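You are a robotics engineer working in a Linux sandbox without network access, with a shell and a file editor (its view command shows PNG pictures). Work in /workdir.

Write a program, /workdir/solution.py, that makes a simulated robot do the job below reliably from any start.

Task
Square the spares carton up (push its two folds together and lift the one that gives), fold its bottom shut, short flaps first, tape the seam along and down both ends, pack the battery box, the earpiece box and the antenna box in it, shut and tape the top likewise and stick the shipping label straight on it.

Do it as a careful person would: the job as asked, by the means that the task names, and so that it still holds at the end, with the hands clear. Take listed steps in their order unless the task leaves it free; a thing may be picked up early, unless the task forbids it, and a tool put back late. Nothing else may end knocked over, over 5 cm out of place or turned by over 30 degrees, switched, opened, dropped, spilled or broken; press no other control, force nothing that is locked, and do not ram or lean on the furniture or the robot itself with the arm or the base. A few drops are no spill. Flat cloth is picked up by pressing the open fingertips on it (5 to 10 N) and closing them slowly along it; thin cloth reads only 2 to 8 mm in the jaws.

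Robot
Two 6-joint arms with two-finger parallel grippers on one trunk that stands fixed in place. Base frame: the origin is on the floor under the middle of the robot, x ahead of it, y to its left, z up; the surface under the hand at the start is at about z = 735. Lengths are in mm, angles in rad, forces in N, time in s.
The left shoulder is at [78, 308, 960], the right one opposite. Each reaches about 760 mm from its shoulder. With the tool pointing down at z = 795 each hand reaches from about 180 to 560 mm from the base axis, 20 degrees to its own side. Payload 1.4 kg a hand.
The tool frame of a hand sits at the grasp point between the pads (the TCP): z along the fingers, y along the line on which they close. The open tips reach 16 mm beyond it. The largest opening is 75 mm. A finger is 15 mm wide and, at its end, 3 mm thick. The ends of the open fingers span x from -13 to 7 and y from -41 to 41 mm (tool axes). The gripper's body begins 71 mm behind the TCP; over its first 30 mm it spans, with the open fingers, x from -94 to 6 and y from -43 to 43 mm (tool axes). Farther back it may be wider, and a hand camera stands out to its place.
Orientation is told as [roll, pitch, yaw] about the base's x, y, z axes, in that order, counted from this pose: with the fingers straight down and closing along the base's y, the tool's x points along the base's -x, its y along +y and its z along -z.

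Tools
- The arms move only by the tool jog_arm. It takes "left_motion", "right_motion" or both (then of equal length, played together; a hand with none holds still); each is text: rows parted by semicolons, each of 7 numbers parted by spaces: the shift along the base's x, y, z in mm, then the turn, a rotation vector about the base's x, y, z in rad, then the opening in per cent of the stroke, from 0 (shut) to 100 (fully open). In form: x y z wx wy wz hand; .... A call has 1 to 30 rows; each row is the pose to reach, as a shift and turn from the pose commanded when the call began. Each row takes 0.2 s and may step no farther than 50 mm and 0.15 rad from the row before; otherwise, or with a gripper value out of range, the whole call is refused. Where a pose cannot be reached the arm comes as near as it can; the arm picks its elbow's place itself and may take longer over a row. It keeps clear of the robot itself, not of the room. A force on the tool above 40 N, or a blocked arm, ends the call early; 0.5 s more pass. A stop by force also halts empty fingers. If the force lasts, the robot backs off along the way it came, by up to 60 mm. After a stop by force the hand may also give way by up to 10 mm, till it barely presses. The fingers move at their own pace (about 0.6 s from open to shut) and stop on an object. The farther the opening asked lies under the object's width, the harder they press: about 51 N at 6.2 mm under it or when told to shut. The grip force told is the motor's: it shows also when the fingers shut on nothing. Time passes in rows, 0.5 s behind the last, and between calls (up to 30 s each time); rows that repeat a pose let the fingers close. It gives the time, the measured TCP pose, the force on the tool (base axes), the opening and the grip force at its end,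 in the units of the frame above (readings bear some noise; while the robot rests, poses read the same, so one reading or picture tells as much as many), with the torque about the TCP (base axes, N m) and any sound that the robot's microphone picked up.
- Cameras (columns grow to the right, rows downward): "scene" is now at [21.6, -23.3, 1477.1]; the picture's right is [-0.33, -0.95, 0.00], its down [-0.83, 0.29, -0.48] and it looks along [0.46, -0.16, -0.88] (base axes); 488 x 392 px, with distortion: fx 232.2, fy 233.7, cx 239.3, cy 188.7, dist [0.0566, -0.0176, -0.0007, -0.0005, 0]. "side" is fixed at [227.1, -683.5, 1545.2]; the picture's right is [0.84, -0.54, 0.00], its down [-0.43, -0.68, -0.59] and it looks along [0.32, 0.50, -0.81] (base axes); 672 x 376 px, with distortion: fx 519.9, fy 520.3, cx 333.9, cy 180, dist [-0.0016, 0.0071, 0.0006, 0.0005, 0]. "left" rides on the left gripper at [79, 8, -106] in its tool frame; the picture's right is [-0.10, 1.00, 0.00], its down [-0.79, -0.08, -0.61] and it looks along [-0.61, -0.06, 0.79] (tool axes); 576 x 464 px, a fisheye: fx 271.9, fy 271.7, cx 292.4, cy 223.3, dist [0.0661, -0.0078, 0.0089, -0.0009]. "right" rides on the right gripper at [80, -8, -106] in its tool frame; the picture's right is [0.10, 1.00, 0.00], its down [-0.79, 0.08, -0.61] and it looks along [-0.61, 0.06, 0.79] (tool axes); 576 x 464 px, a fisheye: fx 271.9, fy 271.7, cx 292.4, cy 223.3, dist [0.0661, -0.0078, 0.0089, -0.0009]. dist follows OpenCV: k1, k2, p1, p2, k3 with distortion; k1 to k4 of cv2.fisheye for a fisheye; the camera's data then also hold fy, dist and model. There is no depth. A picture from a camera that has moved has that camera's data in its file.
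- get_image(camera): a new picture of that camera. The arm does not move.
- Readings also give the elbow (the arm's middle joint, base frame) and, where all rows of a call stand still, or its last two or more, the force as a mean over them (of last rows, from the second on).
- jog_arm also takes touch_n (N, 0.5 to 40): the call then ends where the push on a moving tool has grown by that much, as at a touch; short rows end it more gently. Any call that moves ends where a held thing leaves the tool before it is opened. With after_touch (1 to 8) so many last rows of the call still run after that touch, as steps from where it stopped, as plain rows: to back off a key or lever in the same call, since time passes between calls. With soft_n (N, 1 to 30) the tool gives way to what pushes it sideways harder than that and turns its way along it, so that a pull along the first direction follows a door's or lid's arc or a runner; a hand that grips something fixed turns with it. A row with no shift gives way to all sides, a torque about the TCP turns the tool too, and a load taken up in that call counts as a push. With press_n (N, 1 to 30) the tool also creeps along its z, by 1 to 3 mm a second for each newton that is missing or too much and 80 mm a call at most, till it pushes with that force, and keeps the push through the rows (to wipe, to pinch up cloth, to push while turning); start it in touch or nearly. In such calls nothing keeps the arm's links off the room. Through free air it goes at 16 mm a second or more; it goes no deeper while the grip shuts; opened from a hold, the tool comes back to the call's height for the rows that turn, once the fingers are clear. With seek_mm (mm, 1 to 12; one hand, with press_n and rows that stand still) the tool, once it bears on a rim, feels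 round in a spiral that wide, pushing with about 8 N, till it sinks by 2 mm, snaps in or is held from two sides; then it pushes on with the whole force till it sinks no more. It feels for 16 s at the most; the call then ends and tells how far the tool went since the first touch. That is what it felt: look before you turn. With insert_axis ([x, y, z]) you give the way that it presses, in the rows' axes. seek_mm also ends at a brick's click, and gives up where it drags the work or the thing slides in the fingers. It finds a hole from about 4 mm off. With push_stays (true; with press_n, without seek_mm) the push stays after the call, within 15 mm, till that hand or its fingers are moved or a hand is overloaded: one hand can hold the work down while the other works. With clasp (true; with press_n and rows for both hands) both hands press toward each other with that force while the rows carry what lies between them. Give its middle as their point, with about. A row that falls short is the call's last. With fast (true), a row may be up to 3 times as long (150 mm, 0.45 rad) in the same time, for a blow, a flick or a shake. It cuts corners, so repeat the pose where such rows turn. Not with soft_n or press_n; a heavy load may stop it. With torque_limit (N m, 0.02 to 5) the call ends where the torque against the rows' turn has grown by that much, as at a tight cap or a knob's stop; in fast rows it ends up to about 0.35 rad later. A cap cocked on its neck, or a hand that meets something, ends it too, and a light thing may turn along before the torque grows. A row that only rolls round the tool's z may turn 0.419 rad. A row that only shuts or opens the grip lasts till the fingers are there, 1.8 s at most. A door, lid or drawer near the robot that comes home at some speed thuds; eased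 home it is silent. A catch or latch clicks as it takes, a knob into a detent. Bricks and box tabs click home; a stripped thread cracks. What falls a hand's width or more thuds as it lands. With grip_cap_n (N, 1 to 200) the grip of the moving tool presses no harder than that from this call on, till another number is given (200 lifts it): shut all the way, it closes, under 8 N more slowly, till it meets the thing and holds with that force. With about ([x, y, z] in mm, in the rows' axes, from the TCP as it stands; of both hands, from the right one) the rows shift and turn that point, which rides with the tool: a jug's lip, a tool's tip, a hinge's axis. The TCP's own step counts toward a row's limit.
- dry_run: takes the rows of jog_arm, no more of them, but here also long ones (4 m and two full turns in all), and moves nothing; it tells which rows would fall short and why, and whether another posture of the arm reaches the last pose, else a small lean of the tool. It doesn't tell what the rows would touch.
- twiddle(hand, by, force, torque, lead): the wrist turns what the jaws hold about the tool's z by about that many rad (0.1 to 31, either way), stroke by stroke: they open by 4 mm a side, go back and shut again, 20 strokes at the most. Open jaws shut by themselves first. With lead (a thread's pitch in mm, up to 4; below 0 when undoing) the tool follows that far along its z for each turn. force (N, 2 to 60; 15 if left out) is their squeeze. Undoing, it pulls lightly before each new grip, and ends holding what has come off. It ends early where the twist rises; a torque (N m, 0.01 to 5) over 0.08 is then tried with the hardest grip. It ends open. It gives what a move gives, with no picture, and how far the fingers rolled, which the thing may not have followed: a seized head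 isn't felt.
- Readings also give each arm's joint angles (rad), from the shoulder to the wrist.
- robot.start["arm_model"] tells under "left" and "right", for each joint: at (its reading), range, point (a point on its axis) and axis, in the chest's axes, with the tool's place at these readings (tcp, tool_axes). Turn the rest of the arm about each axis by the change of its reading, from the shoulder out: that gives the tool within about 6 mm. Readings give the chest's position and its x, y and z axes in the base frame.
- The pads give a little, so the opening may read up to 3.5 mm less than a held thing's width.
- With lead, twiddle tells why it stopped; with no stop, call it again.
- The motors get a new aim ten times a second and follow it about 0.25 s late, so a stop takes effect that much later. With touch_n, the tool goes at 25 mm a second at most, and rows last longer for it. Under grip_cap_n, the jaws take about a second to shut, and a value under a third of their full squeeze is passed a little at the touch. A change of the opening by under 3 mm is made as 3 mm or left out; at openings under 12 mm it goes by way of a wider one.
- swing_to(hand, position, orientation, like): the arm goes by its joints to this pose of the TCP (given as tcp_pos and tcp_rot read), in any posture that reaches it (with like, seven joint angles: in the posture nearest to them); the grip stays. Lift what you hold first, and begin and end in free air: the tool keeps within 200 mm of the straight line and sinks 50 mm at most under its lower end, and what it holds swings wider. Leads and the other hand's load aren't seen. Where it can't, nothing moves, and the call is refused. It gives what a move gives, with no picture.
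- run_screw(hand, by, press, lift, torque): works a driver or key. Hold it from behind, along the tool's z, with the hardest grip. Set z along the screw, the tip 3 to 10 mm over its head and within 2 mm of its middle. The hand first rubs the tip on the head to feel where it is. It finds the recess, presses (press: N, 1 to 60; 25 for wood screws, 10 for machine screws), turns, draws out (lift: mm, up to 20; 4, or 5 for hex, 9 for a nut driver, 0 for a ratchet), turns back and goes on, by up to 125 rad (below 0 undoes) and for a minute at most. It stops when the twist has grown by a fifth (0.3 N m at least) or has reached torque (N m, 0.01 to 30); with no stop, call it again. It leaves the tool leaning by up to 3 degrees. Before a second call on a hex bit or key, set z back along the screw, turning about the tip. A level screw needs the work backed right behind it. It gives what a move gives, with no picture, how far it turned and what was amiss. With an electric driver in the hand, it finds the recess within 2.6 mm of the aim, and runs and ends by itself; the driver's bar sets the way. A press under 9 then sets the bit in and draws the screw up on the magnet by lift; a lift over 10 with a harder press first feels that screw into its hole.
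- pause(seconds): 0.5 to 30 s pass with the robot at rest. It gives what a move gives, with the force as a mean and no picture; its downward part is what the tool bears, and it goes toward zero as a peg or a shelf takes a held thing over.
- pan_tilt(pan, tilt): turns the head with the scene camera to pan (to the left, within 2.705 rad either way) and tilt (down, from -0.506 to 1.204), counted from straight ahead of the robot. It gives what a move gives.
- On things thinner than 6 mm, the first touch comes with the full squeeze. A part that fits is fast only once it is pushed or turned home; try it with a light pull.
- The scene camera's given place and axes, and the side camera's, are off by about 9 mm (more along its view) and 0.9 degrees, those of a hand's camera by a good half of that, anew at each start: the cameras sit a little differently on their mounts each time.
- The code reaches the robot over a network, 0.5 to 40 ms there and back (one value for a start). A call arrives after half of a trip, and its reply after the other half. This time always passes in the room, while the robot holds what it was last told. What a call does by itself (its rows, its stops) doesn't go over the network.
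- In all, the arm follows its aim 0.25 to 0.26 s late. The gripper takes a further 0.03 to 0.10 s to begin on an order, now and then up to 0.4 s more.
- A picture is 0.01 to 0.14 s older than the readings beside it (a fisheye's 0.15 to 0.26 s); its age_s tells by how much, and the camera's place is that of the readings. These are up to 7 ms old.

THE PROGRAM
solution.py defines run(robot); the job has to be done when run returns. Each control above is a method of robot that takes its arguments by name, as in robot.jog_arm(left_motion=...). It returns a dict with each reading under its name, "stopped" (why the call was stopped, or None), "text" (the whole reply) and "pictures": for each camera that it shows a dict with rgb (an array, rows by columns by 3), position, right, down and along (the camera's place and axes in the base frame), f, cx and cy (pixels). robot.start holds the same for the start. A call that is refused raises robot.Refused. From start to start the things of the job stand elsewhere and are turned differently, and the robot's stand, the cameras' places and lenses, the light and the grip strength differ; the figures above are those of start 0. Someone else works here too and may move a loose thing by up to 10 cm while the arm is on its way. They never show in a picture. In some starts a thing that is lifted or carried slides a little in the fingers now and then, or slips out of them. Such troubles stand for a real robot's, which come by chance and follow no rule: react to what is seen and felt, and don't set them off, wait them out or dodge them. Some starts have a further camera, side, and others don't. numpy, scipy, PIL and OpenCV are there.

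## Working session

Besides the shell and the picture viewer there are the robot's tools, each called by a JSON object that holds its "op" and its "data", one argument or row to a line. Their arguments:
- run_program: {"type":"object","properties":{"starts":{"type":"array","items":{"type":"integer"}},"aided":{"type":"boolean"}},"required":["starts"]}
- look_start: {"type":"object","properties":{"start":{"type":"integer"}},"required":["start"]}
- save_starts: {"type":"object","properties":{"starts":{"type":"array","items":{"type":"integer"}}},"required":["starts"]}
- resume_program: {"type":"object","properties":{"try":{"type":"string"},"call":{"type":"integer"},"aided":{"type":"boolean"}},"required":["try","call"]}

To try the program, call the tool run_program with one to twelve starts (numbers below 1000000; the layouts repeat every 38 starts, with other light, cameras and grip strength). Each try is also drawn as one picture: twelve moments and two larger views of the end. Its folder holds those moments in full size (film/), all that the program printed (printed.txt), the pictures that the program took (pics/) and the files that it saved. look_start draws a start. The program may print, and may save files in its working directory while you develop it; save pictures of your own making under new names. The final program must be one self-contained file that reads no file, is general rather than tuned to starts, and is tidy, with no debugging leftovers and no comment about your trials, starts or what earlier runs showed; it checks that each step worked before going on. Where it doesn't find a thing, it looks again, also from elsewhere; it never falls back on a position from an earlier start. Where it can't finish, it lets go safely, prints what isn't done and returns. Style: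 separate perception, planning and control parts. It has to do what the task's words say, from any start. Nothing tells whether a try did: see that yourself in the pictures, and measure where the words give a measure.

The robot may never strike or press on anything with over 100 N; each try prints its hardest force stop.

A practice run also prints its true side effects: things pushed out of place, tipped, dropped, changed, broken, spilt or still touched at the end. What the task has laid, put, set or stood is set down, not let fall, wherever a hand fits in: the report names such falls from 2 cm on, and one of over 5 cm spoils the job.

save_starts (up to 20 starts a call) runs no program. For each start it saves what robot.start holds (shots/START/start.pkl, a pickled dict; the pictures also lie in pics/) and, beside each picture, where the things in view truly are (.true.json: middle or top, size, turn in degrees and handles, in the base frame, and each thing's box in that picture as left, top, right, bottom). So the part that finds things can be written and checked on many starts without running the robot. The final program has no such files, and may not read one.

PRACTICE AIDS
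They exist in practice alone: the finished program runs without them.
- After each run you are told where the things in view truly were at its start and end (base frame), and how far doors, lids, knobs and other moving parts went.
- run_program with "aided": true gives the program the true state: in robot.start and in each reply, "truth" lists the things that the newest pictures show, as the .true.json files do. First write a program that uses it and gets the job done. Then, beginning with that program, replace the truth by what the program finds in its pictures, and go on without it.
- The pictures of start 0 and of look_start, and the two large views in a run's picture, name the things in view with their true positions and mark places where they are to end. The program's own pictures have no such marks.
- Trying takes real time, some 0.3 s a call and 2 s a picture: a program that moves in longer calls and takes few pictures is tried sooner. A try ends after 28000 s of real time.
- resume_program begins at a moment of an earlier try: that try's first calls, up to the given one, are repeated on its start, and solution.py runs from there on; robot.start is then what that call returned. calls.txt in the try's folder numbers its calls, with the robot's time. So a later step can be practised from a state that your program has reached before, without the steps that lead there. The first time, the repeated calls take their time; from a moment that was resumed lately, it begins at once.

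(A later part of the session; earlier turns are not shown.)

```bash
cd /workdir && cat src/job.py | head -300
```

```text
from eyes import *

# ======================================================================================================================
# The steps of the job
# ======================================================================================================================

FINGERTIPS = Load(TIP * EZ)


def workable(way, what):
    if way.score <= 0:
        raise Failed(f'the {way.hand} arm has no room to {what}')
    return way


class Job:
    """Each step looks first, and returns True if it finds its work done; else it does the next part of that work."""

    def __init__(self, robot):
        self.arms = Arms(robot)
        self.eyes = Eyes(robot, self.arms)
        self.things = self.arms.things
        self.layout = self.grip = self.grasp = self.gun_spot = None
        self.unfolded, self.packed = set(), []

    def plan(self):
        """What is to be done, the step that does it, and how many turns it may take."""
        return [('look the table over', self.survey, 2),
                ('move the tape gun aside', lambda: self.move_gun(self.layout.aside), 6),
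                ('square the carton up', self.square_up, 18),
                ('stand the carton on end', self.stand_up, 5),
                ('fold the bottom shut', lambda: self.fold_shut(self.layout.standing), 18),
                ('tape the bottom', self.tape, 5),
                ('turn the carton over', self.turn_over, 9),
                ('pack the boxes', self.pack, 14),
                ('fold the top shut', lambda: self.fold_shut(self.layout.packing), 18),
                ('tape the top', self.tape, 5),
                ('stick the label on', self.label, 5),
                ('put the tape gun back', lambda: self.move_gun(self.layout.back), 5)]

    def repeat(self, step, turns):
        for _ in range(turns):
            try:
                if step():
                    return True
            except Failed as trouble:
                print(f'Trouble: {trouble}.')
                self.let_go()
        return False

    def let_go(self):
        """Sets the gun down if it is held, and frees both hands."""
        for part in (self.put_gun_back, lambda: self.arms.let_go('left'), lambda: self.arms.let_go('right')):
            try:
                part()
            except Failed as trouble:
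                print(f'Trouble: {trouble}.')

    @property
    def carton(self):
        return self.things['carton']

    @property
    def table(self):
        return self.things['table']

    def around(self, hand, *without):
        """What a hand that works alone has to keep clear of."""
        return self.arms.obstacles(*without) + [self.arms.balls([OTHER[hand]], 15)]

    # Looking ----------------------------------------------------------------------------------------------------------

    def survey(self):
        self.eyes.calibrate()
        table = self.eyes.find('table', find_table)
        leaflet = self.eyes.search(lambda picture: find_leaflet(picture, table))
        if leaflet:
            self.things['leaflet'] = leaflet
        self.see_feeder()
        fixed = self.arms.obstacles('table', 'gun', 'carton')
        self.layout = Layout(table, fixed, self.see_gun(), self.see_flat())
        self.see_boxes()
        return True

    def see_feeder(self):
        guess = Feeder(self.table.x + 350, self.table.y - 170, 0)
        return self.eyes.find('feeder', lambda picture: find_feeder(picture, guess, 200, self.table))

    def see_gun(self):
        guess = Gun(self.table.x + 210, self.table.y - 820, 0)
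        return self.eyes.find('gun', lambda picture: find_gun(picture, guess, 200, range(-48, 97, 8), self.table))

    def see_flat(self):
        guess = Tube(self.table.x + 190, self.table.y - 430, -90)
        return self.eyes.find('carton', lambda picture: find_flat(picture, guess, 200, range(-180, 0, 6), self.table))

    def see_box(self, name):
        guess = Box(self.table.x + 190, self.table.y - 190, 0, name)
        return self.eyes.find(name, lambda picture: find_box(picture, guess, 300, self.table))

    def see_boxes(self):
        return [self.see_box(name) for name in BOX_SIZES if name not in self.packed]

    def see_carton(self, *guesses, reach=120, turn=20, hands=HANDS):
        """The carton in the likeliest of these states, each given with its doubts."""
        return self.eyes.find('carton', lambda picture: find_likeliest(picture, guesses, reach, turn, self.table), hands)

    def see_lying(self):
        tube = self.carton
        return self.see_carton(*[(replace(tube, angle=angle), {'angle': np.maximum(angle + vec(-10, 0, 10), 2)})
                                 for angle in ((2, 30, 60, 90) if tube.angle > 10 else (2,))])

    def see_standing(self):
        doubts = {side: range(-15, 106, 10) for side in self.unfolded}
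        self.unfolded = set()
        return self.see_carton((self.carton, doubts))

    # Moving things on the table ---------------------------------------------------------------------------------------

    def drag(self, ways, name, force):
        """The hands bear on a thing with their fingertips and take it along."""
        def aims(stations, push):
            return {hand: [way.aim(i, 0, -push * EZ) for i in stations] for hand, way in ways.items()}

        for hand, way in ways.items():
            self.arms.loads[hand] = FINGERTIPS
            self.arms.travel(hand, workable(way, f'drag the {name}').aim(0, 0))
        self.eyes.confirm(name, hand if len(ways) == 1 else None)
        last = len(way.p) - 1
        self.arms.go(step=12, **aims([1], 0))
        self.arms.go(rise=2.5, **aims([1, 1], force))
        self.arms.go(step=10, turn=0.05, **aims(range(2, last), force))
        self.arms.go(step=15, **aims([last - 1, last], 0))
        self.arms.loads.update(dict.fromkeys(ways, Load()))

    def park_box(self, keep_out):
        """Drags one box out of the way or into reach; False if none needs it."""
        boxes = self.see_boxes()
        moves = parking_moves(boxes, keep_out, self.arms.obstacles('table', *BOX_SIZES), self.table)
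        if moves:
            box, goal = moves[0]
            self.drag({'left': box_dragging_way(box, goal, self.around('left', box.name))}, box.name, 4)
        return bool(moves)

    def pinch(self, way):
        """The left hand comes down over an upright flap and shuts on it."""
        self.arms.travel('left', way.aim(0, 60))
        self.arms.go(step=15, left=way.aim(1))
        self.arms.jaws('left', 30, 10, 0, 0, 0)
        self.check_pinch()

    def check_pinch(self):
        if not 1 < self.arms.width('left') < 7:
            raise Failed('the flap is not between the fingers')

    def unpinch(self):
        self.arms.go(left=[Aim(grip=grip, push=ZERO) for grip in (15, 30, 45, 60)])
        aim = self.arms.aims['left']
        self.arms.go(step=15, left=Aim(aim.p - 45 * aim.R[:, 2] + 15 * EZ))

    def tow(self, spot):
        way = workable(towing_way(self.carton, spot, self.around('left', 'carton')), 'tow the carton')
        self.pinch(way)
        self.things['carton'] = self.carton.put(spot)
        self.arms.go(step=10, turn=0.04, left=[way.aim(i, push=0.8 * EZ) for i in (2, 3)])
        self.unpinch()

    # The tape gun -----------------------------------------------------------------------------------------------------

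    def take_gun(self, way):
        gun = self.things['gun']
        self.arms.travel('right', workable(way, 'take the tape gun').aim(0, 60))
        self.eyes.confirm('gun', 'right')
        self.arms.go(step=15, right=way.aim(1))
        self.arms.go(cap=200, right=[Aim(grip=grip) for grip in (40, 30, 0, 0, 0)])
        if not 17 < self.arms.width('right') < 27:
            raise Failed("the tape gun's handle is not between the fingers")
        self.grip, self.grasp, self.gun_spot = gun.local(way.p[1]), gun.R.T @ way.R[1], self.things.pop('gun')
        self.arms.loads['right'] = Load((Gun.ROLLER - self.grip) @ self.grasp, (Gun.BALANCE - self.grip) @ self.grasp,
                                        Gun.WEIGHT, gun_balls(self.grasp, self.grip))
        self.arms.go(step=10, right=Aim(way.p[1] + 25 * EZ))

    def put_gun(self, spot):
        p, R = spot.world(self.grip), spot.R @ self.grasp
        self.arms.go(turn=0.08, right=Aim(p + 25 * EZ, R))
        self.arms.go(step=8, right=Aim(p))
        self.arms.loads['right'], self.things['gun'], self.grasp = Load(), spot, None
        self.arms.go(right=[Aim(), Aim(), Aim(grip=30), Aim(grip=45), Aim(grip=60), Aim(), Aim(p + 55 * EZ)])

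    def put_gun_back(self):
        if self.grasp is not None and self.arms.width('right') < 10:
            self.grasp = None
        if self.grasp is not None:
            spot = self.gun_spot
            self.arms.go(right=[Aim(push=ZERO), Aim(self.arms.aims['right'].p + 20 * EZ)])
            self.arms.travel('right', Aim(spot.world(self.grip) + 55 * EZ, spot.R @ self.grasp))
            self.put_gun(spot)

    def move_gun(self, spot):
        gun, obstacles = self.see_gun(), self.around('right', 'gun')
        if gun.near(spot, 18, 9):
            return True
        way = gun_moving_way(gun, spot, obstacles)
        if way.score < 0.1 and gun.yaw > -10 and gun_moving_way(gun, gun, obstacles).score < 0.1:
            return self.drag({'right': gun_nudging_way(gun, obstacles)}, 'gun', 0)
        self.take_gun(way)
        self.put_gun(spot)

    # Squaring the carton up -------------------------------------------------------------------------------------------

    def square_up(self):
        tube = self.see_lying()
        if tube.angle > 84:
            return True
        if tube.angle < 10:
            if self.park_box(self.layout.keep_out()):
                return False
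            if not tube.near(self.layout.flat, 18, 6):
                stop = self.layout.next_stop(tube)
                self.drag(flat_dragging_ways(tube, stop, self.arms.obstacles('carton')), 'carton', 5)
                self.things['carton'] = tube.put(stop)
                return False
        for way in squaring_ways(tube, self.arms.obstacles('carton')):
            workable(way, 'square the carton up')
        self.raise_wall(tube)
        self.overfold(tube)

    def raise_wall(self, tube):
        """Pushes the two folds together and lifts the one that gives."""
        arms, rows = self.arms, [row for row in RAISING if row[0] > min(tube.angle, 85) - 4]
        angle, force, lag, lean = rows[0]
        down = -2 * EZ
        arms.travel('left', backing_aim(tube, 25, 60))
        arms.travel('right', raising_aim(tube, angle, 25, lag - 60, lean))
        self.eyes.confirm('carton')
        self.things['carton'] = replace(tube, angle=92)
        for out, push, step in ((18, 0, 20), (2, 2, 10), (2, min(8, force), 10)):
            arms.go(step=step, rise=2, left=backing_aim(tube, out, 2, push=push * tube.a + down),
                    right=raising_aim(tube, angle, out, lag + 3, lean, -push * tube.a + down * (angle < 10)))
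        for angle, force, lag, lean in rows:
            arms.go(step=4 if angle < 12 else 10, rise=2.5, left=Aim(push=force * tube.a - 3 * EZ),
                    right=raising_aim(tube, angle, 2 + 0.4 * lag, lag, lean, -force * tube.a))
            if (arms.point('right') - arms.point('left')) @ tube.a < 2 * Tube.HALF_FLOOR + Tube.WALL * cos(angle) - 45:
                raise Failed('a fingertip slipped off its fold')

    def overfold(self, tube):
        """Holds the wall far beyond square for a while, so that it springs back to square."""
        arms = self.arms
        arms.go(turn=0.07, left=backing_aim(tube, 3, 3, 1.5, 2 * tube.a - 3 * EZ))
        arms.go(step=10, right=[overfolding_aim(tube, angle, 2) for angle in (100, 110, 118)] + [overfolding_aim(tube, 120, 1, 3)])
        arms.pause(20)
        p = arms.aims['left'].p
        arms.go(step=15, left=[Aim(push=ZERO), Aim(p - 40 * tube.a + 30 * EZ), Aim(p - 120 * tube.a + 200 * EZ)])
        arms.go(step=10, right=overfolding_aim(tube, 133, 1, 3))
        arms.pause(25)
        arms.go(step=10, right=[overfolding_aim(tube, angle) for angle in range(130, 60, -10)])
        arms.go(right=Aim(arms.aims['right'].p + 30 * tube.a + 50 * EZ))

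    def stand_up(self):
        """Pinches the upper bottom flap, and stands the carton on its top flaps."""
        arms, spot = self.arms, self.layout.standing
        if isinstance(self.carton, Carton):
            self.see_carton((self.carton, {}), (self.layout.flat.toward(spot, 0.5), {'angle': (80, 90, 100)}), turn=30)
        if isinstance(self.carton, Carton):
            return True
        tube, obstacles = self.carton, self.around('left', 'carton')
        spot = choose(around(spot, (-20, 0, 20), range(-60, 31, 30), (-15, 0, 10)), lambda carton: (
            room([carton], arms.obstacles('carton', 'table')) / 20, tipping_way(tube, carton, obstacles).score + 0.3))
        way = workable(tipping_way(tube, spot, obstacles), 'stand the carton up')
        arms.travel('left', way.aim(0, 70))
        arms.go(step=15, left=[way.aim(1)] + [Aim(grip=25)] * 3)
        self.things['carton'] = spot
        arms.go(left=[Aim(*between((way.p[1], way.R[1]), (way.p[2], way.R[2]), share), grip)
                      for share, grip in ((0.25, 18), (0.5, 12), (0.75, 6), (1, 0), (1, 0), (1, 0))])
        self.check_pinch()
        arms.go(step=12, turn=0.05, left=[way.aim(i, push=row[4] * EZ) for i, row in enumerate(TIPPING[1:], 3)])
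        arms.go(step=15, left=[Aim(grip=grip, push=ZERO) for grip in (8, 16, 24, 32, 40)] + [way.aim(-1)])

    # Folding flaps ----------------------------------------------------------------------------------------------------

    def fold_shut(self, folding_spot):
        carton = self.see_standing()
        taping_spot = self.layout.taping[carton.rim]
        standing = [side for side in SHORT_FLAPS if getattr(carton, side) < 76]
        if standing:
            way = short_folding_way(carton, standing[0], self.around('right', 'carton'))
            if way.score < 0.2 and not carton.near(folding_spot, 15, 4):
                self.tow(folding_spot)
            else:
                self.fold_short_flap(standing[0], workable(way, 'fold a short flap'))
        elif carton.back < 30 and not carton.near(taping_spot, 20, 5):
            self.tow(taping_spot)
        elif min(carton.back, carton.front) < 30:
            self.fold_long_flap('back' if carton.back < 30 else 'front')
        else:
            return True

    def fold_short_flap(self, side, way):
        """Bears the flap down far beyond flat, so that it springs back to flat."""
        arms, first = self.arms, 1 if getattr(self.carton, side) < 55 else 7
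```

```bash
cd /workdir && cat src/job.py | tail -n +301
```

```text
        hover = way.aim(0, 0) if first == 1 else Aim(way.p[first] + 30 * EZ, way.R[first], 0)
        arms.travel('right', hover)
        self.unfolded.add(side)
        arms.go(step=8, turn=0.06, right=[way.aim(i, 0, -np.interp(angle, (0, 25, 60, 90), (7, 6, 4.5, 3)) * EZ)
                                          for i, angle in enumerate(SHORT_FOLD) if i >= first])
        arms.pause(8)
        arms.go(right=[way.aim(i, push=ZERO) for i in range(len(SHORT_FOLD) - 2, 6, -1)] + [hover])
        self.things['carton'] = replace(self.carton, **{side: 85})

    def fold_long_flap(self, side):
        arms, outward = self.arms, self.carton.crease(side)[1][:, 0]
        way = workable(long_folding_way(self.carton, side, self.around('left', 'carton')), 'fold a long flap')
        down = np.interp(LONG_FOLD, (0, 25, 60, 90), (10, 11, 8, 6)) + 8 * ramp(LONG_FOLD, 45, 60) * (side == 'front')
        inward = np.interp(LONG_FOLD, (0, 10, 20, 45), (0, 3, 3, 0))
        arms.travel('left', way.aim(0, 0))
        self.unfolded.update(LONG_FLAPS if side == 'front' else [side])
        arms.go(step=10, turn=0.07, left=[way.aim(i, 0, -down[i] * EZ - inward[i] * outward) for i in range(1, len(down))])
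        arms.pause(4)
        arms.go(left=[Aim(push=ZERO), Aim(way.p[-1] + 45 * EZ + 5 * outward),
                      Aim(way.p[-1] + 95 * EZ + 15 * outward, way.R[-3])])
        self.things['carton'] = replace(self.carton, **{side: 52})

    # Taping -----------------------------------------------------------------------------------------------------------

    def tape(self):
        if self.carton.front > 70 or self.unfolded:
            carton = self.see_carton((self.carton.shut(), {}), (replace(self.carton, front=52, back=52), {}))
            self.unfolded = set()
            if min(carton.front, carton.back) > 80 and min(taped_shares(self.eyes.picture(), carton)) > 0.85:
                return True
        gun = self.see_gun()
        way = gun_way(gun, self.around('right', 'gun'))
        if way.score < 0.15 and not self.move_gun(self.layout.ready):
            return False
        self.take_gun(way)
        self.arms.go(right=Aim(self.arms.aims['right'].p + 60 * EZ))
        self.hold_seam()
        Taping(self).run()
        self.put_gun_back()

    def hold_seam(self):
        way = workable(seam_holding_way(self.carton, self.arms.obstacles('carton')), 'hold the long flaps')
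        self.arms.travel('left', way.aim(0, 100))
        self.unfolded.update(LONG_FLAPS)
        self.arms.go(step=12, left=[way.aim(1, push=-3 * EZ), way.aim(2, push=-21 * EZ)])
        if self.arms.point('left')[2] > self.carton.rim + 30:
            raise Failed('the long flaps do not go down')
        self.things['carton'] = self.carton.shut()
        self.see_carton((self.carton, {}), reach=32, turn=8, hands=())

    # Turning the carton over ------------------------------------------------------------------------------------------

    def turn_over(self):
        upright, bottom_up = self.layout.packing, self.layout.rolling
        carton = self.see_carton((bottom_up.put(self.carton), {}), (upright, {}), turn=25)
        if carton.rim == RIM_UPRIGHT:
            return True
        if carton.near(bottom_up, 22, 8):
            self.roll(rolling_blocks(carton, upright))
        else:
            self.drag(shut_dragging_ways(carton, bottom_up, self.arms.obstacles('carton')), 'carton', 5)
            self.things['carton'] = bottom_up

    def roll(self, blocks):
        """Clasps the end walls near the upper front edge, and rolls the carton over backward between the fingers."""
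        def aims(stations, force):
            return {hand: [way.aim(i, 0, TOWARD_MIDDLE[hand] * force * blocks[i].R[:, 0] - ROLLING[i][4] * EZ)
                           for i in stations] for hand, way in ways.items()}

        def apart(i, out, up):
            return {hand: Aim(way.p[i] - TOWARD_MIDDLE[hand] * out * blocks[i].R[:, 0] + up * EZ, way.R[i], 0, ZERO)
                    for hand, way in ways.items()}

        arms, obstacles = self.arms, self.arms.obstacles('carton')
        ways = {hand: workable(clasping_way(hand, blocks, obstacles), 'turn the carton over') for hand in HANDS}
        for hand, aim in apart(0, 25, 0).items():
            arms.loads[hand] = Load(13 * EZ)
            arms.travel(hand, aim)
        arms.go(step=8, rise=2.5, **{hand: aims([0], 0)[hand] + aims([0], 10)[hand] for hand in HANDS})
        for last in range(1, len(blocks)):
            if min(abs(arms.force(hand) @ blocks[last - 1].R[:, 0]) for hand in HANDS) < 2.5:
                raise Failed('the carton slipped out of the clasp')
            arms.go(step=12, turn=0.05, **aims([last], 10))
        arms.go(**aims([last], 0))
        arms.go(step=15, **apart(last, 30, 20))
        arms.loads.update(dict.fromkeys(HANDS, Load()))
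        self.things['carton'] = self.layout.packing

    # Packing ----------------------------------------------------------------------------------------------------------

    def pack(self):
        waiting = [name for name in BOX_SIZES if name not in self.packed]
        if not waiting:
            return True
        carton, box = self.see_standing(), self.see_boxes()[0]
        if packing_way(carton, self.arms.obstacles('carton')).score < 0.15 and not carton.near(self.layout.packing, 12, 4):
            return self.tow(self.layout.packing)
        way = grasping_way(box, self.around('left', box.name))
        if way.score < 0.05 and self.park_box([carton.body()]):
            return False
        self.take_box(box, workable(way, f'take the {box.name}'))
        self.put_box(box, carton)

    def take_box(self, box, way):
        arms, (length, width, height) = self.arms, box.size
        arms.travel('left', way.aim(0, min(100, (width + 26) / STROKE)))
        self.eyes.confirm(box.name, 'left')
        arms.go(step=12, left=way.aim(1))
        arms.jaws('left', *[0] * 8, cap=12)
        if abs(arms.width('left') - width) > 10:
            raise Failed(f'the {box.name} is not between the fingers')
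        middles = box.world(grid((15 - length / 2, 0, length / 2 - 15), [0], [height / 2]).T)
        arms.loads['left'] = Load(balls=np.c_[(middles - way.p[1]) @ way.R[1], [width / 2 + 3] * 3])
        del self.things[box.name]
        arms.go(step=15, left=way.aim(0))

    def put_box(self, box, carton):
        def aims(*stations):
            return [packing_aim(carton, *station) for station in stations]

        arms, lane = self.arms, LANES[box.name]
        along = GRIP_OFFSET[box.name] + 4
        arms.travel('left', *aims((55, 0, 965)))
        arms.go(step=15, left=aims((55, 0, 880), (55, 0, 800), (along, lane, 795)))
        arms.go(step=8, left=aims((along, lane, 760), (along, lane, 753, None, -1.5 * EZ)))
        held = abs(arms.width('left') - box.size[1]) < 10
        arms.loads['left'] = Load()
        arms.go(cap=200, left=[Aim(grip=(box.size[1] + 9) / STROKE)] * 4 + [Aim(push=ZERO)])
        arms.go(step=12, left=aims((along, lane, 800)))
        self.packed += [box.name] * held
        if held and len(self.packed) == 2:
            arms.go(step=8, left=[Aim(grip=0)] * 3 + aims((30, 0, 795), (30, 0, 757)))
            arms.jaws('left', 15, 30, 45, 60, 72, 72, 50, 40)
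            arms.go(step=12, left=aims((30, 0, 800)))
        arms.go(step=18, left=aims((55, 0, 805), (55, 0, 965)))
        self.eyes.hand_picture('left')

    # Labelling --------------------------------------------------------------------------------------------------------

    def label(self):
        carton = self.see_carton((self.carton, {}))
        label = find_label(self.eyes.picture(), carton)
        if label:
            self.press_label(label)
            return True
        feeder = self.see_feeder()
        peeling, laying = labelling_ways(feeder, carton, self.arms.obstacles('feeder', 'carton'))
        arms = self.arms
        arms.travel('left', workable(peeling, 'take the label').aim(0, 30))
        arms.go(step=8, cap=200, left=[peeling.aim(1), peeling.aim(2)] + [Aim(grip=grip) for grip in (15, 8, 0, 0, 0)])
        arms.go(step=8, left=[peeling.aim(i) for i in range(3, len(PEELING))])
        self.eyes.hand_picture('left')
        arms.loads['left'] = Load(balls=vec((0, 0, 50, 45), (0, 0, 85, 45)))
        arms.travel('left', workable(laying, 'lay the label').aim(0), step=30, turn=0.1)
        arms.go(step=5, left=[laying.aim(i) for i in range(1, 6)])
        arms.loads['left'] = Load()
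        way = self.dab(carton.at(35, LABEL_LANE, 4))
        arms.go(step=4, left=[laying.aim(6, 14)] * 4 + [laying.aim(7), laying.aim(8)])
        arms.go(step=15, right=[Aim(push=ZERO), way.aim(-1)])

    def dab(self, point):
        """The right fingertips come down on a point and press on it."""
        way = workable(pressing_way('right', point[None], self.around('right', 'carton')), 'press the label')
        self.arms.travel('right', way.aim(0, 0))
        self.arms.go(step=8, right=[way.aim(1), way.aim(1, push=-8 * EZ), Aim()])
        return way

    def press_label(self, label):
        points = label.world(grid((46, 23, 0, -23, -46), [0], [label.z - TABLE]).T)
        way = workable(pressing_way('right', points, self.around('right', 'carton')), 'press the label')
        self.arms.travel('right', way.aim(0, 0))
        for i in range(1, len(points) + 1):
            above = Aim(way.p[i] + 14 * EZ, way.R[i], 0, ZERO)
            self.arms.go(step=10, right=[above, way.aim(i), way.aim(i, push=-8 * EZ), Aim(), Aim(push=ZERO), above])
        self.arms.go(right=way.aim(-1))


class Taping:
    """One run of the gun: up the right end, along the seam and down the left end, where the blade cuts the tape."""

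    def __init__(self, job):
        self.job, self.arms, self.carton, self.grasp, self.across = job, job.arms, job.carton, job.grasp, 0.0

    def aim(self, along, up, lean, inward=0.0, down=0.0):
        return roller_aim(self.carton, self.grasp, along, up, lean, self.across, inward * self.carton.a - down * EZ)

    def roller(self):
        return self.carton.local(self.arms.point('right', (Gun.ROLLER - Gun.GRIP) @ self.grasp))

    def move(self, *stations, step=8):
        """Goes through stations, and then steers against the roller's drift off the seam."""
        self.arms.sounds = ''
        self.arms.go(step=step, turn=0.05, rise=2.5, right=[self.aim(*station) for station in stations])
        self.across = np.clip(self.across - 0.6 * self.roller()[1], -25, 25)

    def sight(self):
        """Finds where the roller really is, which the joints' readings don't tell well enough."""
        self.arms.travel('right', self.aim(90, 40, 14))
        expected = self.carton.world(self.roller())
        seen = self.job.eyes.search(lambda picture: find_roller(picture, self.carton, expected), hands=())
        if seen is None:
            raise Failed('the roller was not found')
        p, R = self.arms.pose('right')
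        turn = Rotation.align_vectors([(seen - p) @ R], [(expected - p) @ R])[0].as_matrix()
        self.grasp = self.grasp @ turn.T

    def run(self):
        arms, carton = self.arms, self.carton
        wall, edge, low = HALF_LONG + ROLLER_RADIUS, HALF_LONG - 8, -50 if carton.rim == RIM_BOTTOM_UP else -44
        self.sight()
        self.move((wall + 30, 40, 14), (wall + 25, low - 4, 14), step=20)
        self.move((wall + 3, low - 3, 14), (wall, low, 14, -7))
        self.move((wall, -25, 14, -7))
        self.move((wall, -3, 16, -7))
        self.move((wall, -3, 16), (wall + 6, 26, 20), (edge, 24, 24))
        self.move((edge, 17, 26), (edge, 17, 26, 0, 8))
        for along, lean in ((90, 31), (50, 35)):
            self.move((along, 17, lean, -1, 8))
        p = arms.aims['left'].p
        arms.go(left=[Aim(p - 20 * carton.a, push=ZERO), Aim(p + 25 * EZ - 80 * carton.a + 30 * carton.b)])
        way = workable(side_holding_way(carton, arms.obstacles('carton')), 'hold the carton')
        arms.travel('left', Aim(way.p[2] + 60 * EZ + 90 * carton.b - 40 * carton.a, way.R[2], 0))
        for along, lean in ((10, 37), (-35, 38), (-80, 41)):
            self.move((along, 17, lean, -1, 8))
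        arms.go(left=[Aim(way.p[2] + 40 * EZ + 30 * carton.b), way.aim(2), way.aim(2, push=-18 * EZ)])
        self.move((-edge, 17, 41, -1, 8))
        self.move((-edge, 19, 41), (-wall - 14, 18, 42), (-wall - 12, -8, 43))
        self.move((-wall, -8, 43), (-wall, -8, 43, 6.5))
        self.move((-wall, -26, 43, 6.5))
        self.move((-wall, low, 44, 6.5))
        for lean in range(41, 25, -3):
            self.move((-wall, low, lean, 6.5))
            if 'snap' in arms.sounds:
                break
        self.move((-wall, low, lean), (-wall - 35, low + 8, 35), (-wall - 35, 50, 35), step=15)
        arms.go(left=[Aim(push=ZERO), Aim(way.p[2] + 30 * EZ + 40 * carton.b)])
        arms.rest(['left'])


def run(robot):
    job = Job(robot)
    plan = job.plan()
    while plan and job.repeat(*plan[0][1:]):
        plan.pop(0)
    if plan:
        print('Not done:', '; '.join(what for what, _, _ in plan))
    job.repeat(lambda: job.arms.rest() or True, 2)
```

```bash
cd /workdir && cat src/planning.py | head -340
```

```text
from things import *

# ======================================================================================================================
# Planning: ways for the arms
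# ======================================================================================================================

SHUT_HAND = tool_balls(0)
TOWARD_MIDDLE = {'left': 1, 'right': -1}                # along the carton's a


@dataclass(frozen=True)
class Aim:
    """Where a hand is to be, its opening and the force that it is to exert there. What is left out stays."""
    p: np.ndarray = None
    R: np.ndarray = None
    grip: float = None
    push: np.ndarray = None

    def after(self, last):
        return replace(last, **{name: value for name, value in vars(self).items() if value is not None})


def tip_aim(tip, R, grip=None, push=None):
    return Aim(tip - TIP * R[:, 2], R, grip, push)


@dataclass(frozen=True)
class Way:
    """Poses for a hand, one after another, and how well they suit its arm: 1 is roomy, below 0 impossible."""
    hand: str
    score: float
    p: np.ndarray
    R: np.ndarray

    def aim(self, index, grip=None, push=None):
        return Aim(self.p[index], self.R[index], grip, push)

    def balls(self, tool, extra=0.0):
        middles, radii = arm_balls(self.hand, solve(self.hand, self.p, self.R)[0], tool)
        return Balls(middles, radii + extra)


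def clearance(hand, joints, tool, obstacles):
    """The least distance from an arm to the obstacles and to the robot itself."""
    middles, radii = arm_balls(hand, joints, tool)
    gaps = [(obstacle.gap(middles) - radii).min(-1) for obstacle in [*obstacles, MAST]]
    gaps.append((PLATFORM.gap(middles[..., 4:, :]) - radii[4:] - 5).min(-1))
    gaps.append((norm(middles[..., :3, None, :] - middles[..., None, 10:, :]) - 40 - radii[10:]).min((-1, -2)))
    gaps.append((norm(middles[..., 9:, :] - ARM_FOOT[hand]) - 60 - radii[9:]).min(-1))
    return np.min(gaps, 0)


def ease(hand, p, R, tool, obstacles):
    """The scores of n ways of m poses each (p: n, m, 3; R: n, m, 3, 3)."""
    joints, margin = solve(hand, p, R)
    score = np.minimum(margin.min(-1) / 0.4, 1.5)
    score[np.abs(np.diff(joints, axis=1)).max((1, 2), initial=0) > 1.6] = -1
    good = score > 0
    if good.any():
        room = np.minimum(clearance(hand, joints[good], tool, obstacles).min(-1) / 30, 1.5)
        score[good] = np.minimum(score[good], room) + 0.1 * np.maximum(score[good], room) * (room > 0)
    return score


def room_ease(hand, p, R, tool, obstacles):
    """The scores of the same ways by the room that these balls of the tool have, with no regard to the arm."""
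    middles = p[..., None, :] + tool[:, :3] @ np.swapaxes(R, -1, -2)
    return np.min([(obstacle.gap(middles) - tool[:, 3]).min((1, 2)) for obstacle in obstacles], 0) / 30


def best_way(hand, p, R, tool, obstacles, limit=np.inf, liking=0.0):
    """The best of n ways. limit caps their scores, and liking is added to them for the choice."""
    R = np.broadcast_to(R, p.shape + (3,))
    scores = np.minimum(ease(hand, p, R, tool, obstacles), limit)
    best = np.argmax(scores + liking * (scores > 0.1))
    return Way(hand, scores[best], p[best], R[best])


def tip_way(hand, tips, R, tool, obstacles, **options):
    return best_way(hand, tips - TIP * R[..., 2], R, tool, obstacles, **options)


def gliding_way(hand, p, R, obstacles, limit=np.inf):
    """Takes one of n poses at each of m stations (p: m, n, 3), so that the arm has room and the hand turns little."""
    stations, R = np.arange(len(p)), np.broadcast_to(R, p.shape + (3,))
    scores = ease(hand, p.reshape(-1, 1, 3), R.reshape(-1, 1, 3, 3), SHUT_HAND, obstacles).reshape(p.shape[:2])
    scores = np.minimum(scores, limit)
    kept = stations[:, None], np.argsort(-scores)[:, :250]
    scores, p, R = scores[kept], p[kept], R[kept]
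    rolls, costs = solve(hand, p, R)[0][..., 5], np.exp(np.minimum(-scores / 0.2, 12))
    total, came_from = costs[0], []
    for i in stations[1:]:
        turning = 3 - R[i - 1].reshape(-1, 9) @ R[i].reshape(-1, 9).T
        options = total[:, None] + 2 * turning + 9 * (np.abs(rolls[i - 1][:, None] - rolls[i]) > 1.5)
        came_from.append(options.argmin(0))
        total = options.min(0) + costs[i]
    picks = [total.argmin()]
    for before in reversed(came_from):
        picks.insert(0, before[picks[0]])
    return Way(hand, scores[stations, picks].min(), p[stations, picks], R[stations, picks])


def route(hand, start, goal, tool, obstacles, margin=25.0):
    """Joint angles along a short way that keeps clear, or None. Near its ends it may be as close as they are."""
    random, ends = np.random.default_rng(0), np.array([start, goal])
    end_gaps, end_places = clearance(hand, ends, tool, obstacles) - 3, tool_pose(hand, ends)[0]
    low, high = LOWEST + vec(0.1, 0.1, 0.6, 0.1, 0.2, 0.1), HIGHEST - vec(0.1, 0.1, 0.1, 0.1, 0.2, 0.1)

    def rate(ways, steps):
        share = np.linspace(0, 1, steps)[:, None]
        joints = (ways[:, :-1, None] * (1 - share) + ways[:, 1:, None] * share).reshape(len(ways), -1, 6)
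        places = tool_pose(hand, joints)[0]
        wanted = np.minimum(margin, (end_gaps + 0.25 * norm(places[..., None, :] - end_places)).min(-1))
        lack = np.maximum(wanted - clearance(hand, joints, tool, obstacles), 0).max(-1)
        return lack, (norm(np.diff(places, axis=1)) + 150 * norm(np.diff(joints, axis=1))).sum(-1) + 300 * lack

    way = np.linspace(start, goal, 5)
    lack = rate(way[None], 12)[0][0]
    if lack == 0:
        return ends
    for spread in (0.5, 0.5, 0.35, 0.25, 0.15, 0.1, 0.06, 0.6, 0.6, 0.4, 0.4, 0.25, 0.15, 0.1, 0.05):
        noise = 0.6 * random.normal(size=(99, 1, 6)) + 0.5 * random.normal(size=(99, 3, 6))
        ways = np.repeat(way[None], 100, 0)
        ways[1:, 1:-1] = np.clip(way[1:-1] + spread * noise * vec(0.6, 0.7, 0.7, 1, 1, 1), low, high)
        lacks, costs = rate(ways, 8)
        way, lack = ways[costs.argmin()], lacks[costs.argmin()]
        if lack < 2 and spread < 0.07:
            break
    return way if lack < 0.5 * margin else None


# ----------------------------------------------------------------------------------------------------------------------
# Moving things on the table


def lowered(obstacles, depth):
    """The obstacles, sunk a little so that fingertips may come down to the table."""
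    return [Block(o.middle - depth * EZ, o.R, o.half) if isinstance(o, Block) else o for o in obstacles]


def pressing_way(hand, points, obstacles):
    """A shut hand comes down on the first point, steeply enough to grip, passes the others and rises."""
    tips = np.vstack([points[0] + 35 * EZ, points, points[-1] + 35 * EZ])
    R = attitude(*grid(range(0, 41, 10), range(0, 360, 20), range(0, 360, 45)))
    return gliding_way(hand, tips[:, None] - TIP * R[..., 2], R, lowered(obstacles, 12))


def dragging_ways(thing, goal, points, obstacles):
    """Both hands bear on points of a thing (in its own axes) and take it to the goal."""
    ways = {}
    for hand in HANDS:
        passed = np.array([thing.toward(goal, share).world(points[hand]) for share in np.linspace(0, 1, 5)])
        ways[hand] = pressing_way(hand, passed, obstacles)
        obstacles = obstacles + [replace(ways[hand], p=ways[hand].p[1:-1:2], R=ways[hand].R[1:-1:2]).balls(SHUT_HAND, 20)]
    return ways


def box_dragging_way(box, goal, obstacles):
    return pressing_way('left', np.linspace(box.origin, goal.origin, 3) + box.size[2] * EZ, obstacles)


def flat_dragging_ways(flat, goal, obstacles):
    middle, leftward = vec(Tube.WALL / 2, 0, 11), EY @ flat.toward(goal, 0.5).R
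    spread = leftward * min(150, 105 / max(abs(leftward[1]), 0.1))
    return dragging_ways(flat, goal, {'left': middle + spread, 'right': middle - spread}, obstacles)


def shut_dragging_ways(carton, goal, obstacles):
    return dragging_ways(carton, goal, {'left': vec(-85, 45, 4), 'right': vec(70, -45, 4)}, obstacles)


def towing_way(carton, goal, obstacles):
    """The left hand pinches the upright back flap and takes the carton along by it."""
    along, tilt = grid((-85, -70, -55, -40), (45, 55, 65))
    held = np.c_[along, np.full_like(along, HALF_WIDE - 2), np.full_like(along, 66)]
    stations = [(carton.toward(goal, share), up) for share, up in ((0, 45), (0, 0), (0.5, 0), (1, 0), (1, 45))]
    p = np.stack([there.world(held) + up * EZ for there, up in stations], 1)
    R = np.stack([there.R @ attitude(tilt, 0) for there, _ in stations], 1)
    return best_way('left', p, R, tool_balls(60), obstacles, liking=-np.abs(along + 70) / 60 - np.abs(tilt - 55) / 30)


# ----------------------------------------------------------------------------------------------------------------------
# Squaring the carton up and standing it on its top flaps

RAISING = (  # the wall's angle, the push between the hands, how far the tip lags under the fold, the hand's lean
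    (2, 28, 3, 0), (4, 28, 3, 0), (7, 28, 3, 0), (11, 28, 3, 0), (22, 14, 8, 0), (32, 8, 10, 0), (45, 5, 14, 0.1),
    (60, 3, 18, 0.2), (75, 2, 20, 0.3), (90, 2, 20, 0.3))
TIPPING = (  # the tilt of the carton, that of the pinched flap, the share of the way, the height, the lifting force
    (0, -20, 0, 0, 0), (10, -12, 0.1, 0, 0.5), (25, -8, 0.35, 2, 0.5), (40, -6, 0.6, 5, 0.7), (55, -5, 0.85, 8, 1),
    (65, -4, 1, 8, 1), (65, -3, 1, 0, 0), (73, -2, 1, 0, 0), (81, -1, 1, 0, -0.3), (89, -1, 1, 0, -0.5))


def backing_aim(tube, out, up, lean=0.7, push=None):
    """The left fingertips at the fold that stays on the table; they slant so as to meet the lower layer."""
    return tip_aim(tube.at(-Tube.HALF_FLOOR - out, 0, up), rz(10) @ frame(lean * tube.a - EZ, -tube.b), 0, push)


def raising_aim(tube, angle, out, lag, lean=0.0, push=None):
    """The right fingertips at the fold that rises; they stand so as to meet the upper layer."""
    tip = tube.at(Tube.HALF_FLOOR + Tube.WALL * cos(angle) + out, 0, 2 + Tube.WALL * sin(angle) - lag)
    fingers = (0.08 - 1.25 * lean) * tube.a + (0.05 + angle / 360) * tube.b - EZ
    return tip_aim(tip, frame(fingers, -tube.b), 0, push)


def overfolding_aim(tube, angle, force=0.0, down=0.0):
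    """The right fingertips on the outside of the raised wall."""
    along, outward = cos(angle) * tube.a + sin(angle) * EZ, sin(angle) * tube.a - cos(angle) * EZ
    tip = tube.at(Tube.HALF_FLOOR) + 150 * along + 4 * outward
    return tip_aim(tip, frame(0.3 * tube.b - 0.35 * tube.a - EZ, -tube.b), 0, -force * outward - down * EZ)


def way_through(hand, aims, tool, obstacles):
    return best_way(hand, np.array([[a.p for a in aims]]), np.array([[a.R for a in aims]]), tool, obstacles)


def squaring_ways(tube, obstacles):
    left = [backing_aim(tube, 25, 60), backing_aim(tube, 25, 2), backing_aim(tube, 3, 3, 1.5)]
    right = [raising_aim(tube, 0, 25, -60), raising_aim(tube, 0, 25, 0), raising_aim(tube, 45, 8, 14, 0.1),
             raising_aim(tube, 90, 10, 20, 0.3), overfolding_aim(tube, 133)]
    return [way_through(hand, aims, SHUT_HAND, lowered(obstacles, 20)) for hand, aims in zip(HANDS, (left, right))]


def tipping_frames(tube, goal):
    """For each row of TIPPING, the tube's lower far edge, about which it tips, and its axes."""
    start, end = tube.at(0, 133), vec(goal.x, goal.y, TABLE) - 89 * goal.b
    return [(start + (end - start) * share + up * EZ, tube.toward(goal, share).R @ rx(-tilt))
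            for tilt, _, share, up, _ in TIPPING]


def tipping_way(tube, goal, obstacles):
    """The left hand pinches the upper bottom flap: before it, on it, through TIPPING, and clear above it."""
    along, turn, roll = grid(range(-90, 41, 20), range(-80, 61, 10), (0, 180))
    held = rz(turn) @ frame(EY, -EX) @ rz(roll)
    hinge = np.c_[along, np.full_like(along, -181), np.full_like(along, 176)]
    frames = tipping_frames(tube, goal)
    p = [edge + (hinge + rx(row[1]) @ vec(0, -66, 0)) @ axes.T for (edge, axes), row in zip(frames, TIPPING)]
    R = [axes @ rx(row[1]) @ held for (_, axes), row in zip(frames, TIPPING)]
    on = frames[0][0] + (hinge - 66 * EY) @ tube.R.T
    clear = np.minimum(42 / cos(turn), (along + 140) / np.maximum(-sin(turn), 0.1))[:, None] + 10
    p = np.stack([on - clear * (tube.R @ held)[..., 2] + 8 * EZ, on, *p, p[-1] - clear * R[-1][..., 2] + 10 * EZ], 1)
    R = np.stack([R[0], R[0], *R, R[-1]], 1)
    limit = room_ease('left', p[:, 1:2], R[:, 1:2], HAND_BALLS, replace(tube, angle=90).blocks()) + 0.3
    return best_way('left', p, R, tool_balls(10), obstacles, np.minimum(limit, 0.7), -np.abs(along + 20) / 300)


# ----------------------------------------------------------------------------------------------------------------------
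# Folding flaps

SHORT_FOLD = vec(0, 0, 12, 25, 38, 52, 67, 80, 95, 110, 128, 145, 160)
LONG_FOLD = vec(0, 0, 10, 20, 32, 45, 57, 70, 82, 92)


def folding_way(hand, carton, side, angles, turned, choices, obstacles, liking=0.0):
    """Shut fingers lie across a flap's edge from inside and bear it down; then they turn and go on with their tips.

    choices: rows of the place along the crease, the first and last tilt, and the first and last heading from outward.
    """
    middle, axes, _ = carton.crease(side)
    outward, crease = axes[:, 0], axes[:, 1]
    place, tilt0, tilt1, off0, off1 = choices[:, :, None]
    R = attitude(tilt0 + (tilt1 - tilt0) * turned, heading(outward) + off0 + (off1 - off0) * turned)
    along, outside = (ry(-angles) @ EZ) @ axes.T, (ry(-angles) @ EX) @ axes.T
    slant = R[..., 2] @ crease
    over = np.clip((R[..., 2] * outside).sum(-1) / np.sqrt(1 - slant ** 2), 0, 1)[..., None]
    place = place + 23 * slant[:, :1] / np.sqrt(1 - slant[:, :1] ** 2)
    tips = middle + 2 * EZ + place[..., None] * crease + (FLAP - 23 * np.sqrt(1 - over ** 2)) * along + (23 * over + 6) * outside
    tips[:, 0] += 25 * EZ
    return tip_way(hand, tips, R, SHUT_HAND, obstacles, liking=liking)


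def short_folding_way(carton, side, obstacles):
    place, tilt0, tilt1, off, kept = grid((-20, 0, 20), (66, 70), (20, 30), range(-20, 21, 10), (0, 0.5, 1))
    deep = replace(carton, **{other: 130 for other in SHORT_FLAPS if getattr(carton, other) > 45})
    return folding_way('right', carton, side, SHORT_FOLD, ramp(SHORT_FOLD, 66, 110),
                       np.array([place, tilt0, tilt1, off, off * kept]), obstacles + deep.blocks(without=[side]),
                       tilt0 / 10 - np.abs(off) / 100)


def long_folding_way(carton, side, obstacles):
    choices = grid((-85, -65, -45, -25), (66, 70, 74, 78), (30, 40, 50), (30, 40, 50, 60), (0, 0.5, 1))
    steep = np.tan(np.radians(choices[1])) * sin(choices[3]) > np.tan(np.radians(58))
    place, tilt0, tilt1, off, kept = choices[:, steep]
    sign = -SIDES[side][1]
    parts = lowered([carton.body()], 14) + ([carton.flap('front')] if side == 'back' else [])
    return folding_way('left', carton, side, LONG_FOLD, ramp(LONG_FOLD, 50, 90),
                       np.array([sign * place, tilt0, tilt1, sign * (90 - off), sign * (90 - off * kept)]), obstacles + parts)


# ----------------------------------------------------------------------------------------------------------------------
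# Taping

ROLLER_RADIUS = 13.0
TAPING = (  # the roller's place along the seam and above the rim, and the gun's lean
    (175, -48, 12), (137, -48, 14), (137, 0, 18), (116, 22, 20), (50, 17, 35), (-30, 17, 38),
    (-85, 17, 42), (-150, 20, 42), (-150, -8, 43), (-150, -48, 44), (-137, -48, 31), (-180, 50, 35))
TAPING_GRASP = attitude(18, 0, 180)                     # tool axes in the gun's axes


def gun_balls(grasp, grip=Gun.GRIP):
    return np.c_[(Gun.BALLS[:, :3] - grip) @ grasp, Gun.BALLS[:, 3]]


def gun_way(gun, obstacles):
    """Over the gun's handle and on it, in the grasp for taping."""
    grip = gun.world(Gun.GRIP)
    return best_way('right', np.array([[grip + 70 * EZ, grip]]), gun.R @ TAPING_GRASP, tool_balls(60),
                    lowered(obstacles, 20))


def gun_moving_way(gun, goal, obstacles):
    """Over the gun's handle, on it, a little above the table to the goal, down, and up again."""
    tilts, back = grid((20, 28, 36, 44), (0, 25, 50, 80))
    stations = [(gun.toward(goal, share), up) for share, up in
                ((0, 55), (0, 0), (0, 25), (0.5, 25), (1, 25), (1, 0), (1, 55))]
    p = np.stack([there.world(Gun.GRIP - back[:, None] * EX) + up * EZ for there, up in stations], 1)
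    R = np.stack([there.R @ attitude(tilts, 0) for there, _ in stations], 1)
    return best_way('right', p, R, tool_balls(60), lowered(obstacles, 20), 0.5, -tilts / 200 - back / 150)


def gun_nudging_way(gun, obstacles):
    """The fingertips push the end of the handle to the left, which turns the gun."""
    pivot = gun.world(Gun.BALANCE)
    beside = gun.world(Gun.HANDLE + vec(-40, -35, -4)) - pivot
    return pressing_way('right', pivot + rz(vec(0, -12, -24)) @ beside, obstacles + gun.blocks()[1:])


def roller_aim(carton, grasp, along, up, lean, across=0.0, push=None):
    """The gun stands on its roller, square to the seam, and leans by its handle toward the left end."""
    axes = carton.R @ np.column_stack([(sin(lean), 0, -cos(lean)), (cos(lean), 0, sin(lean)), -EY])
    return Aim(carton.at(along, across, up) + axes @ (Gun.GRIP - Gun.ROLLER), axes @ grasp, 0, push)


def taping_way(carton, obstacles, stations=TAPING):
    aims = [roller_aim(carton, TAPING_GRASP, *station) for station in stations]
    return way_through('right', aims, tool_balls(30, gun_balls(TAPING_GRASP)), obstacles)


def holding_way(carton, tips, R, grip, stations, obstacles, liking):
    """The left hand comes down on the carton's top, out of the way of the right arm at these stations."""
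    tips = carton.world(tips)[:, None] + vec(70, 35, 0)[:, None] * EZ
```

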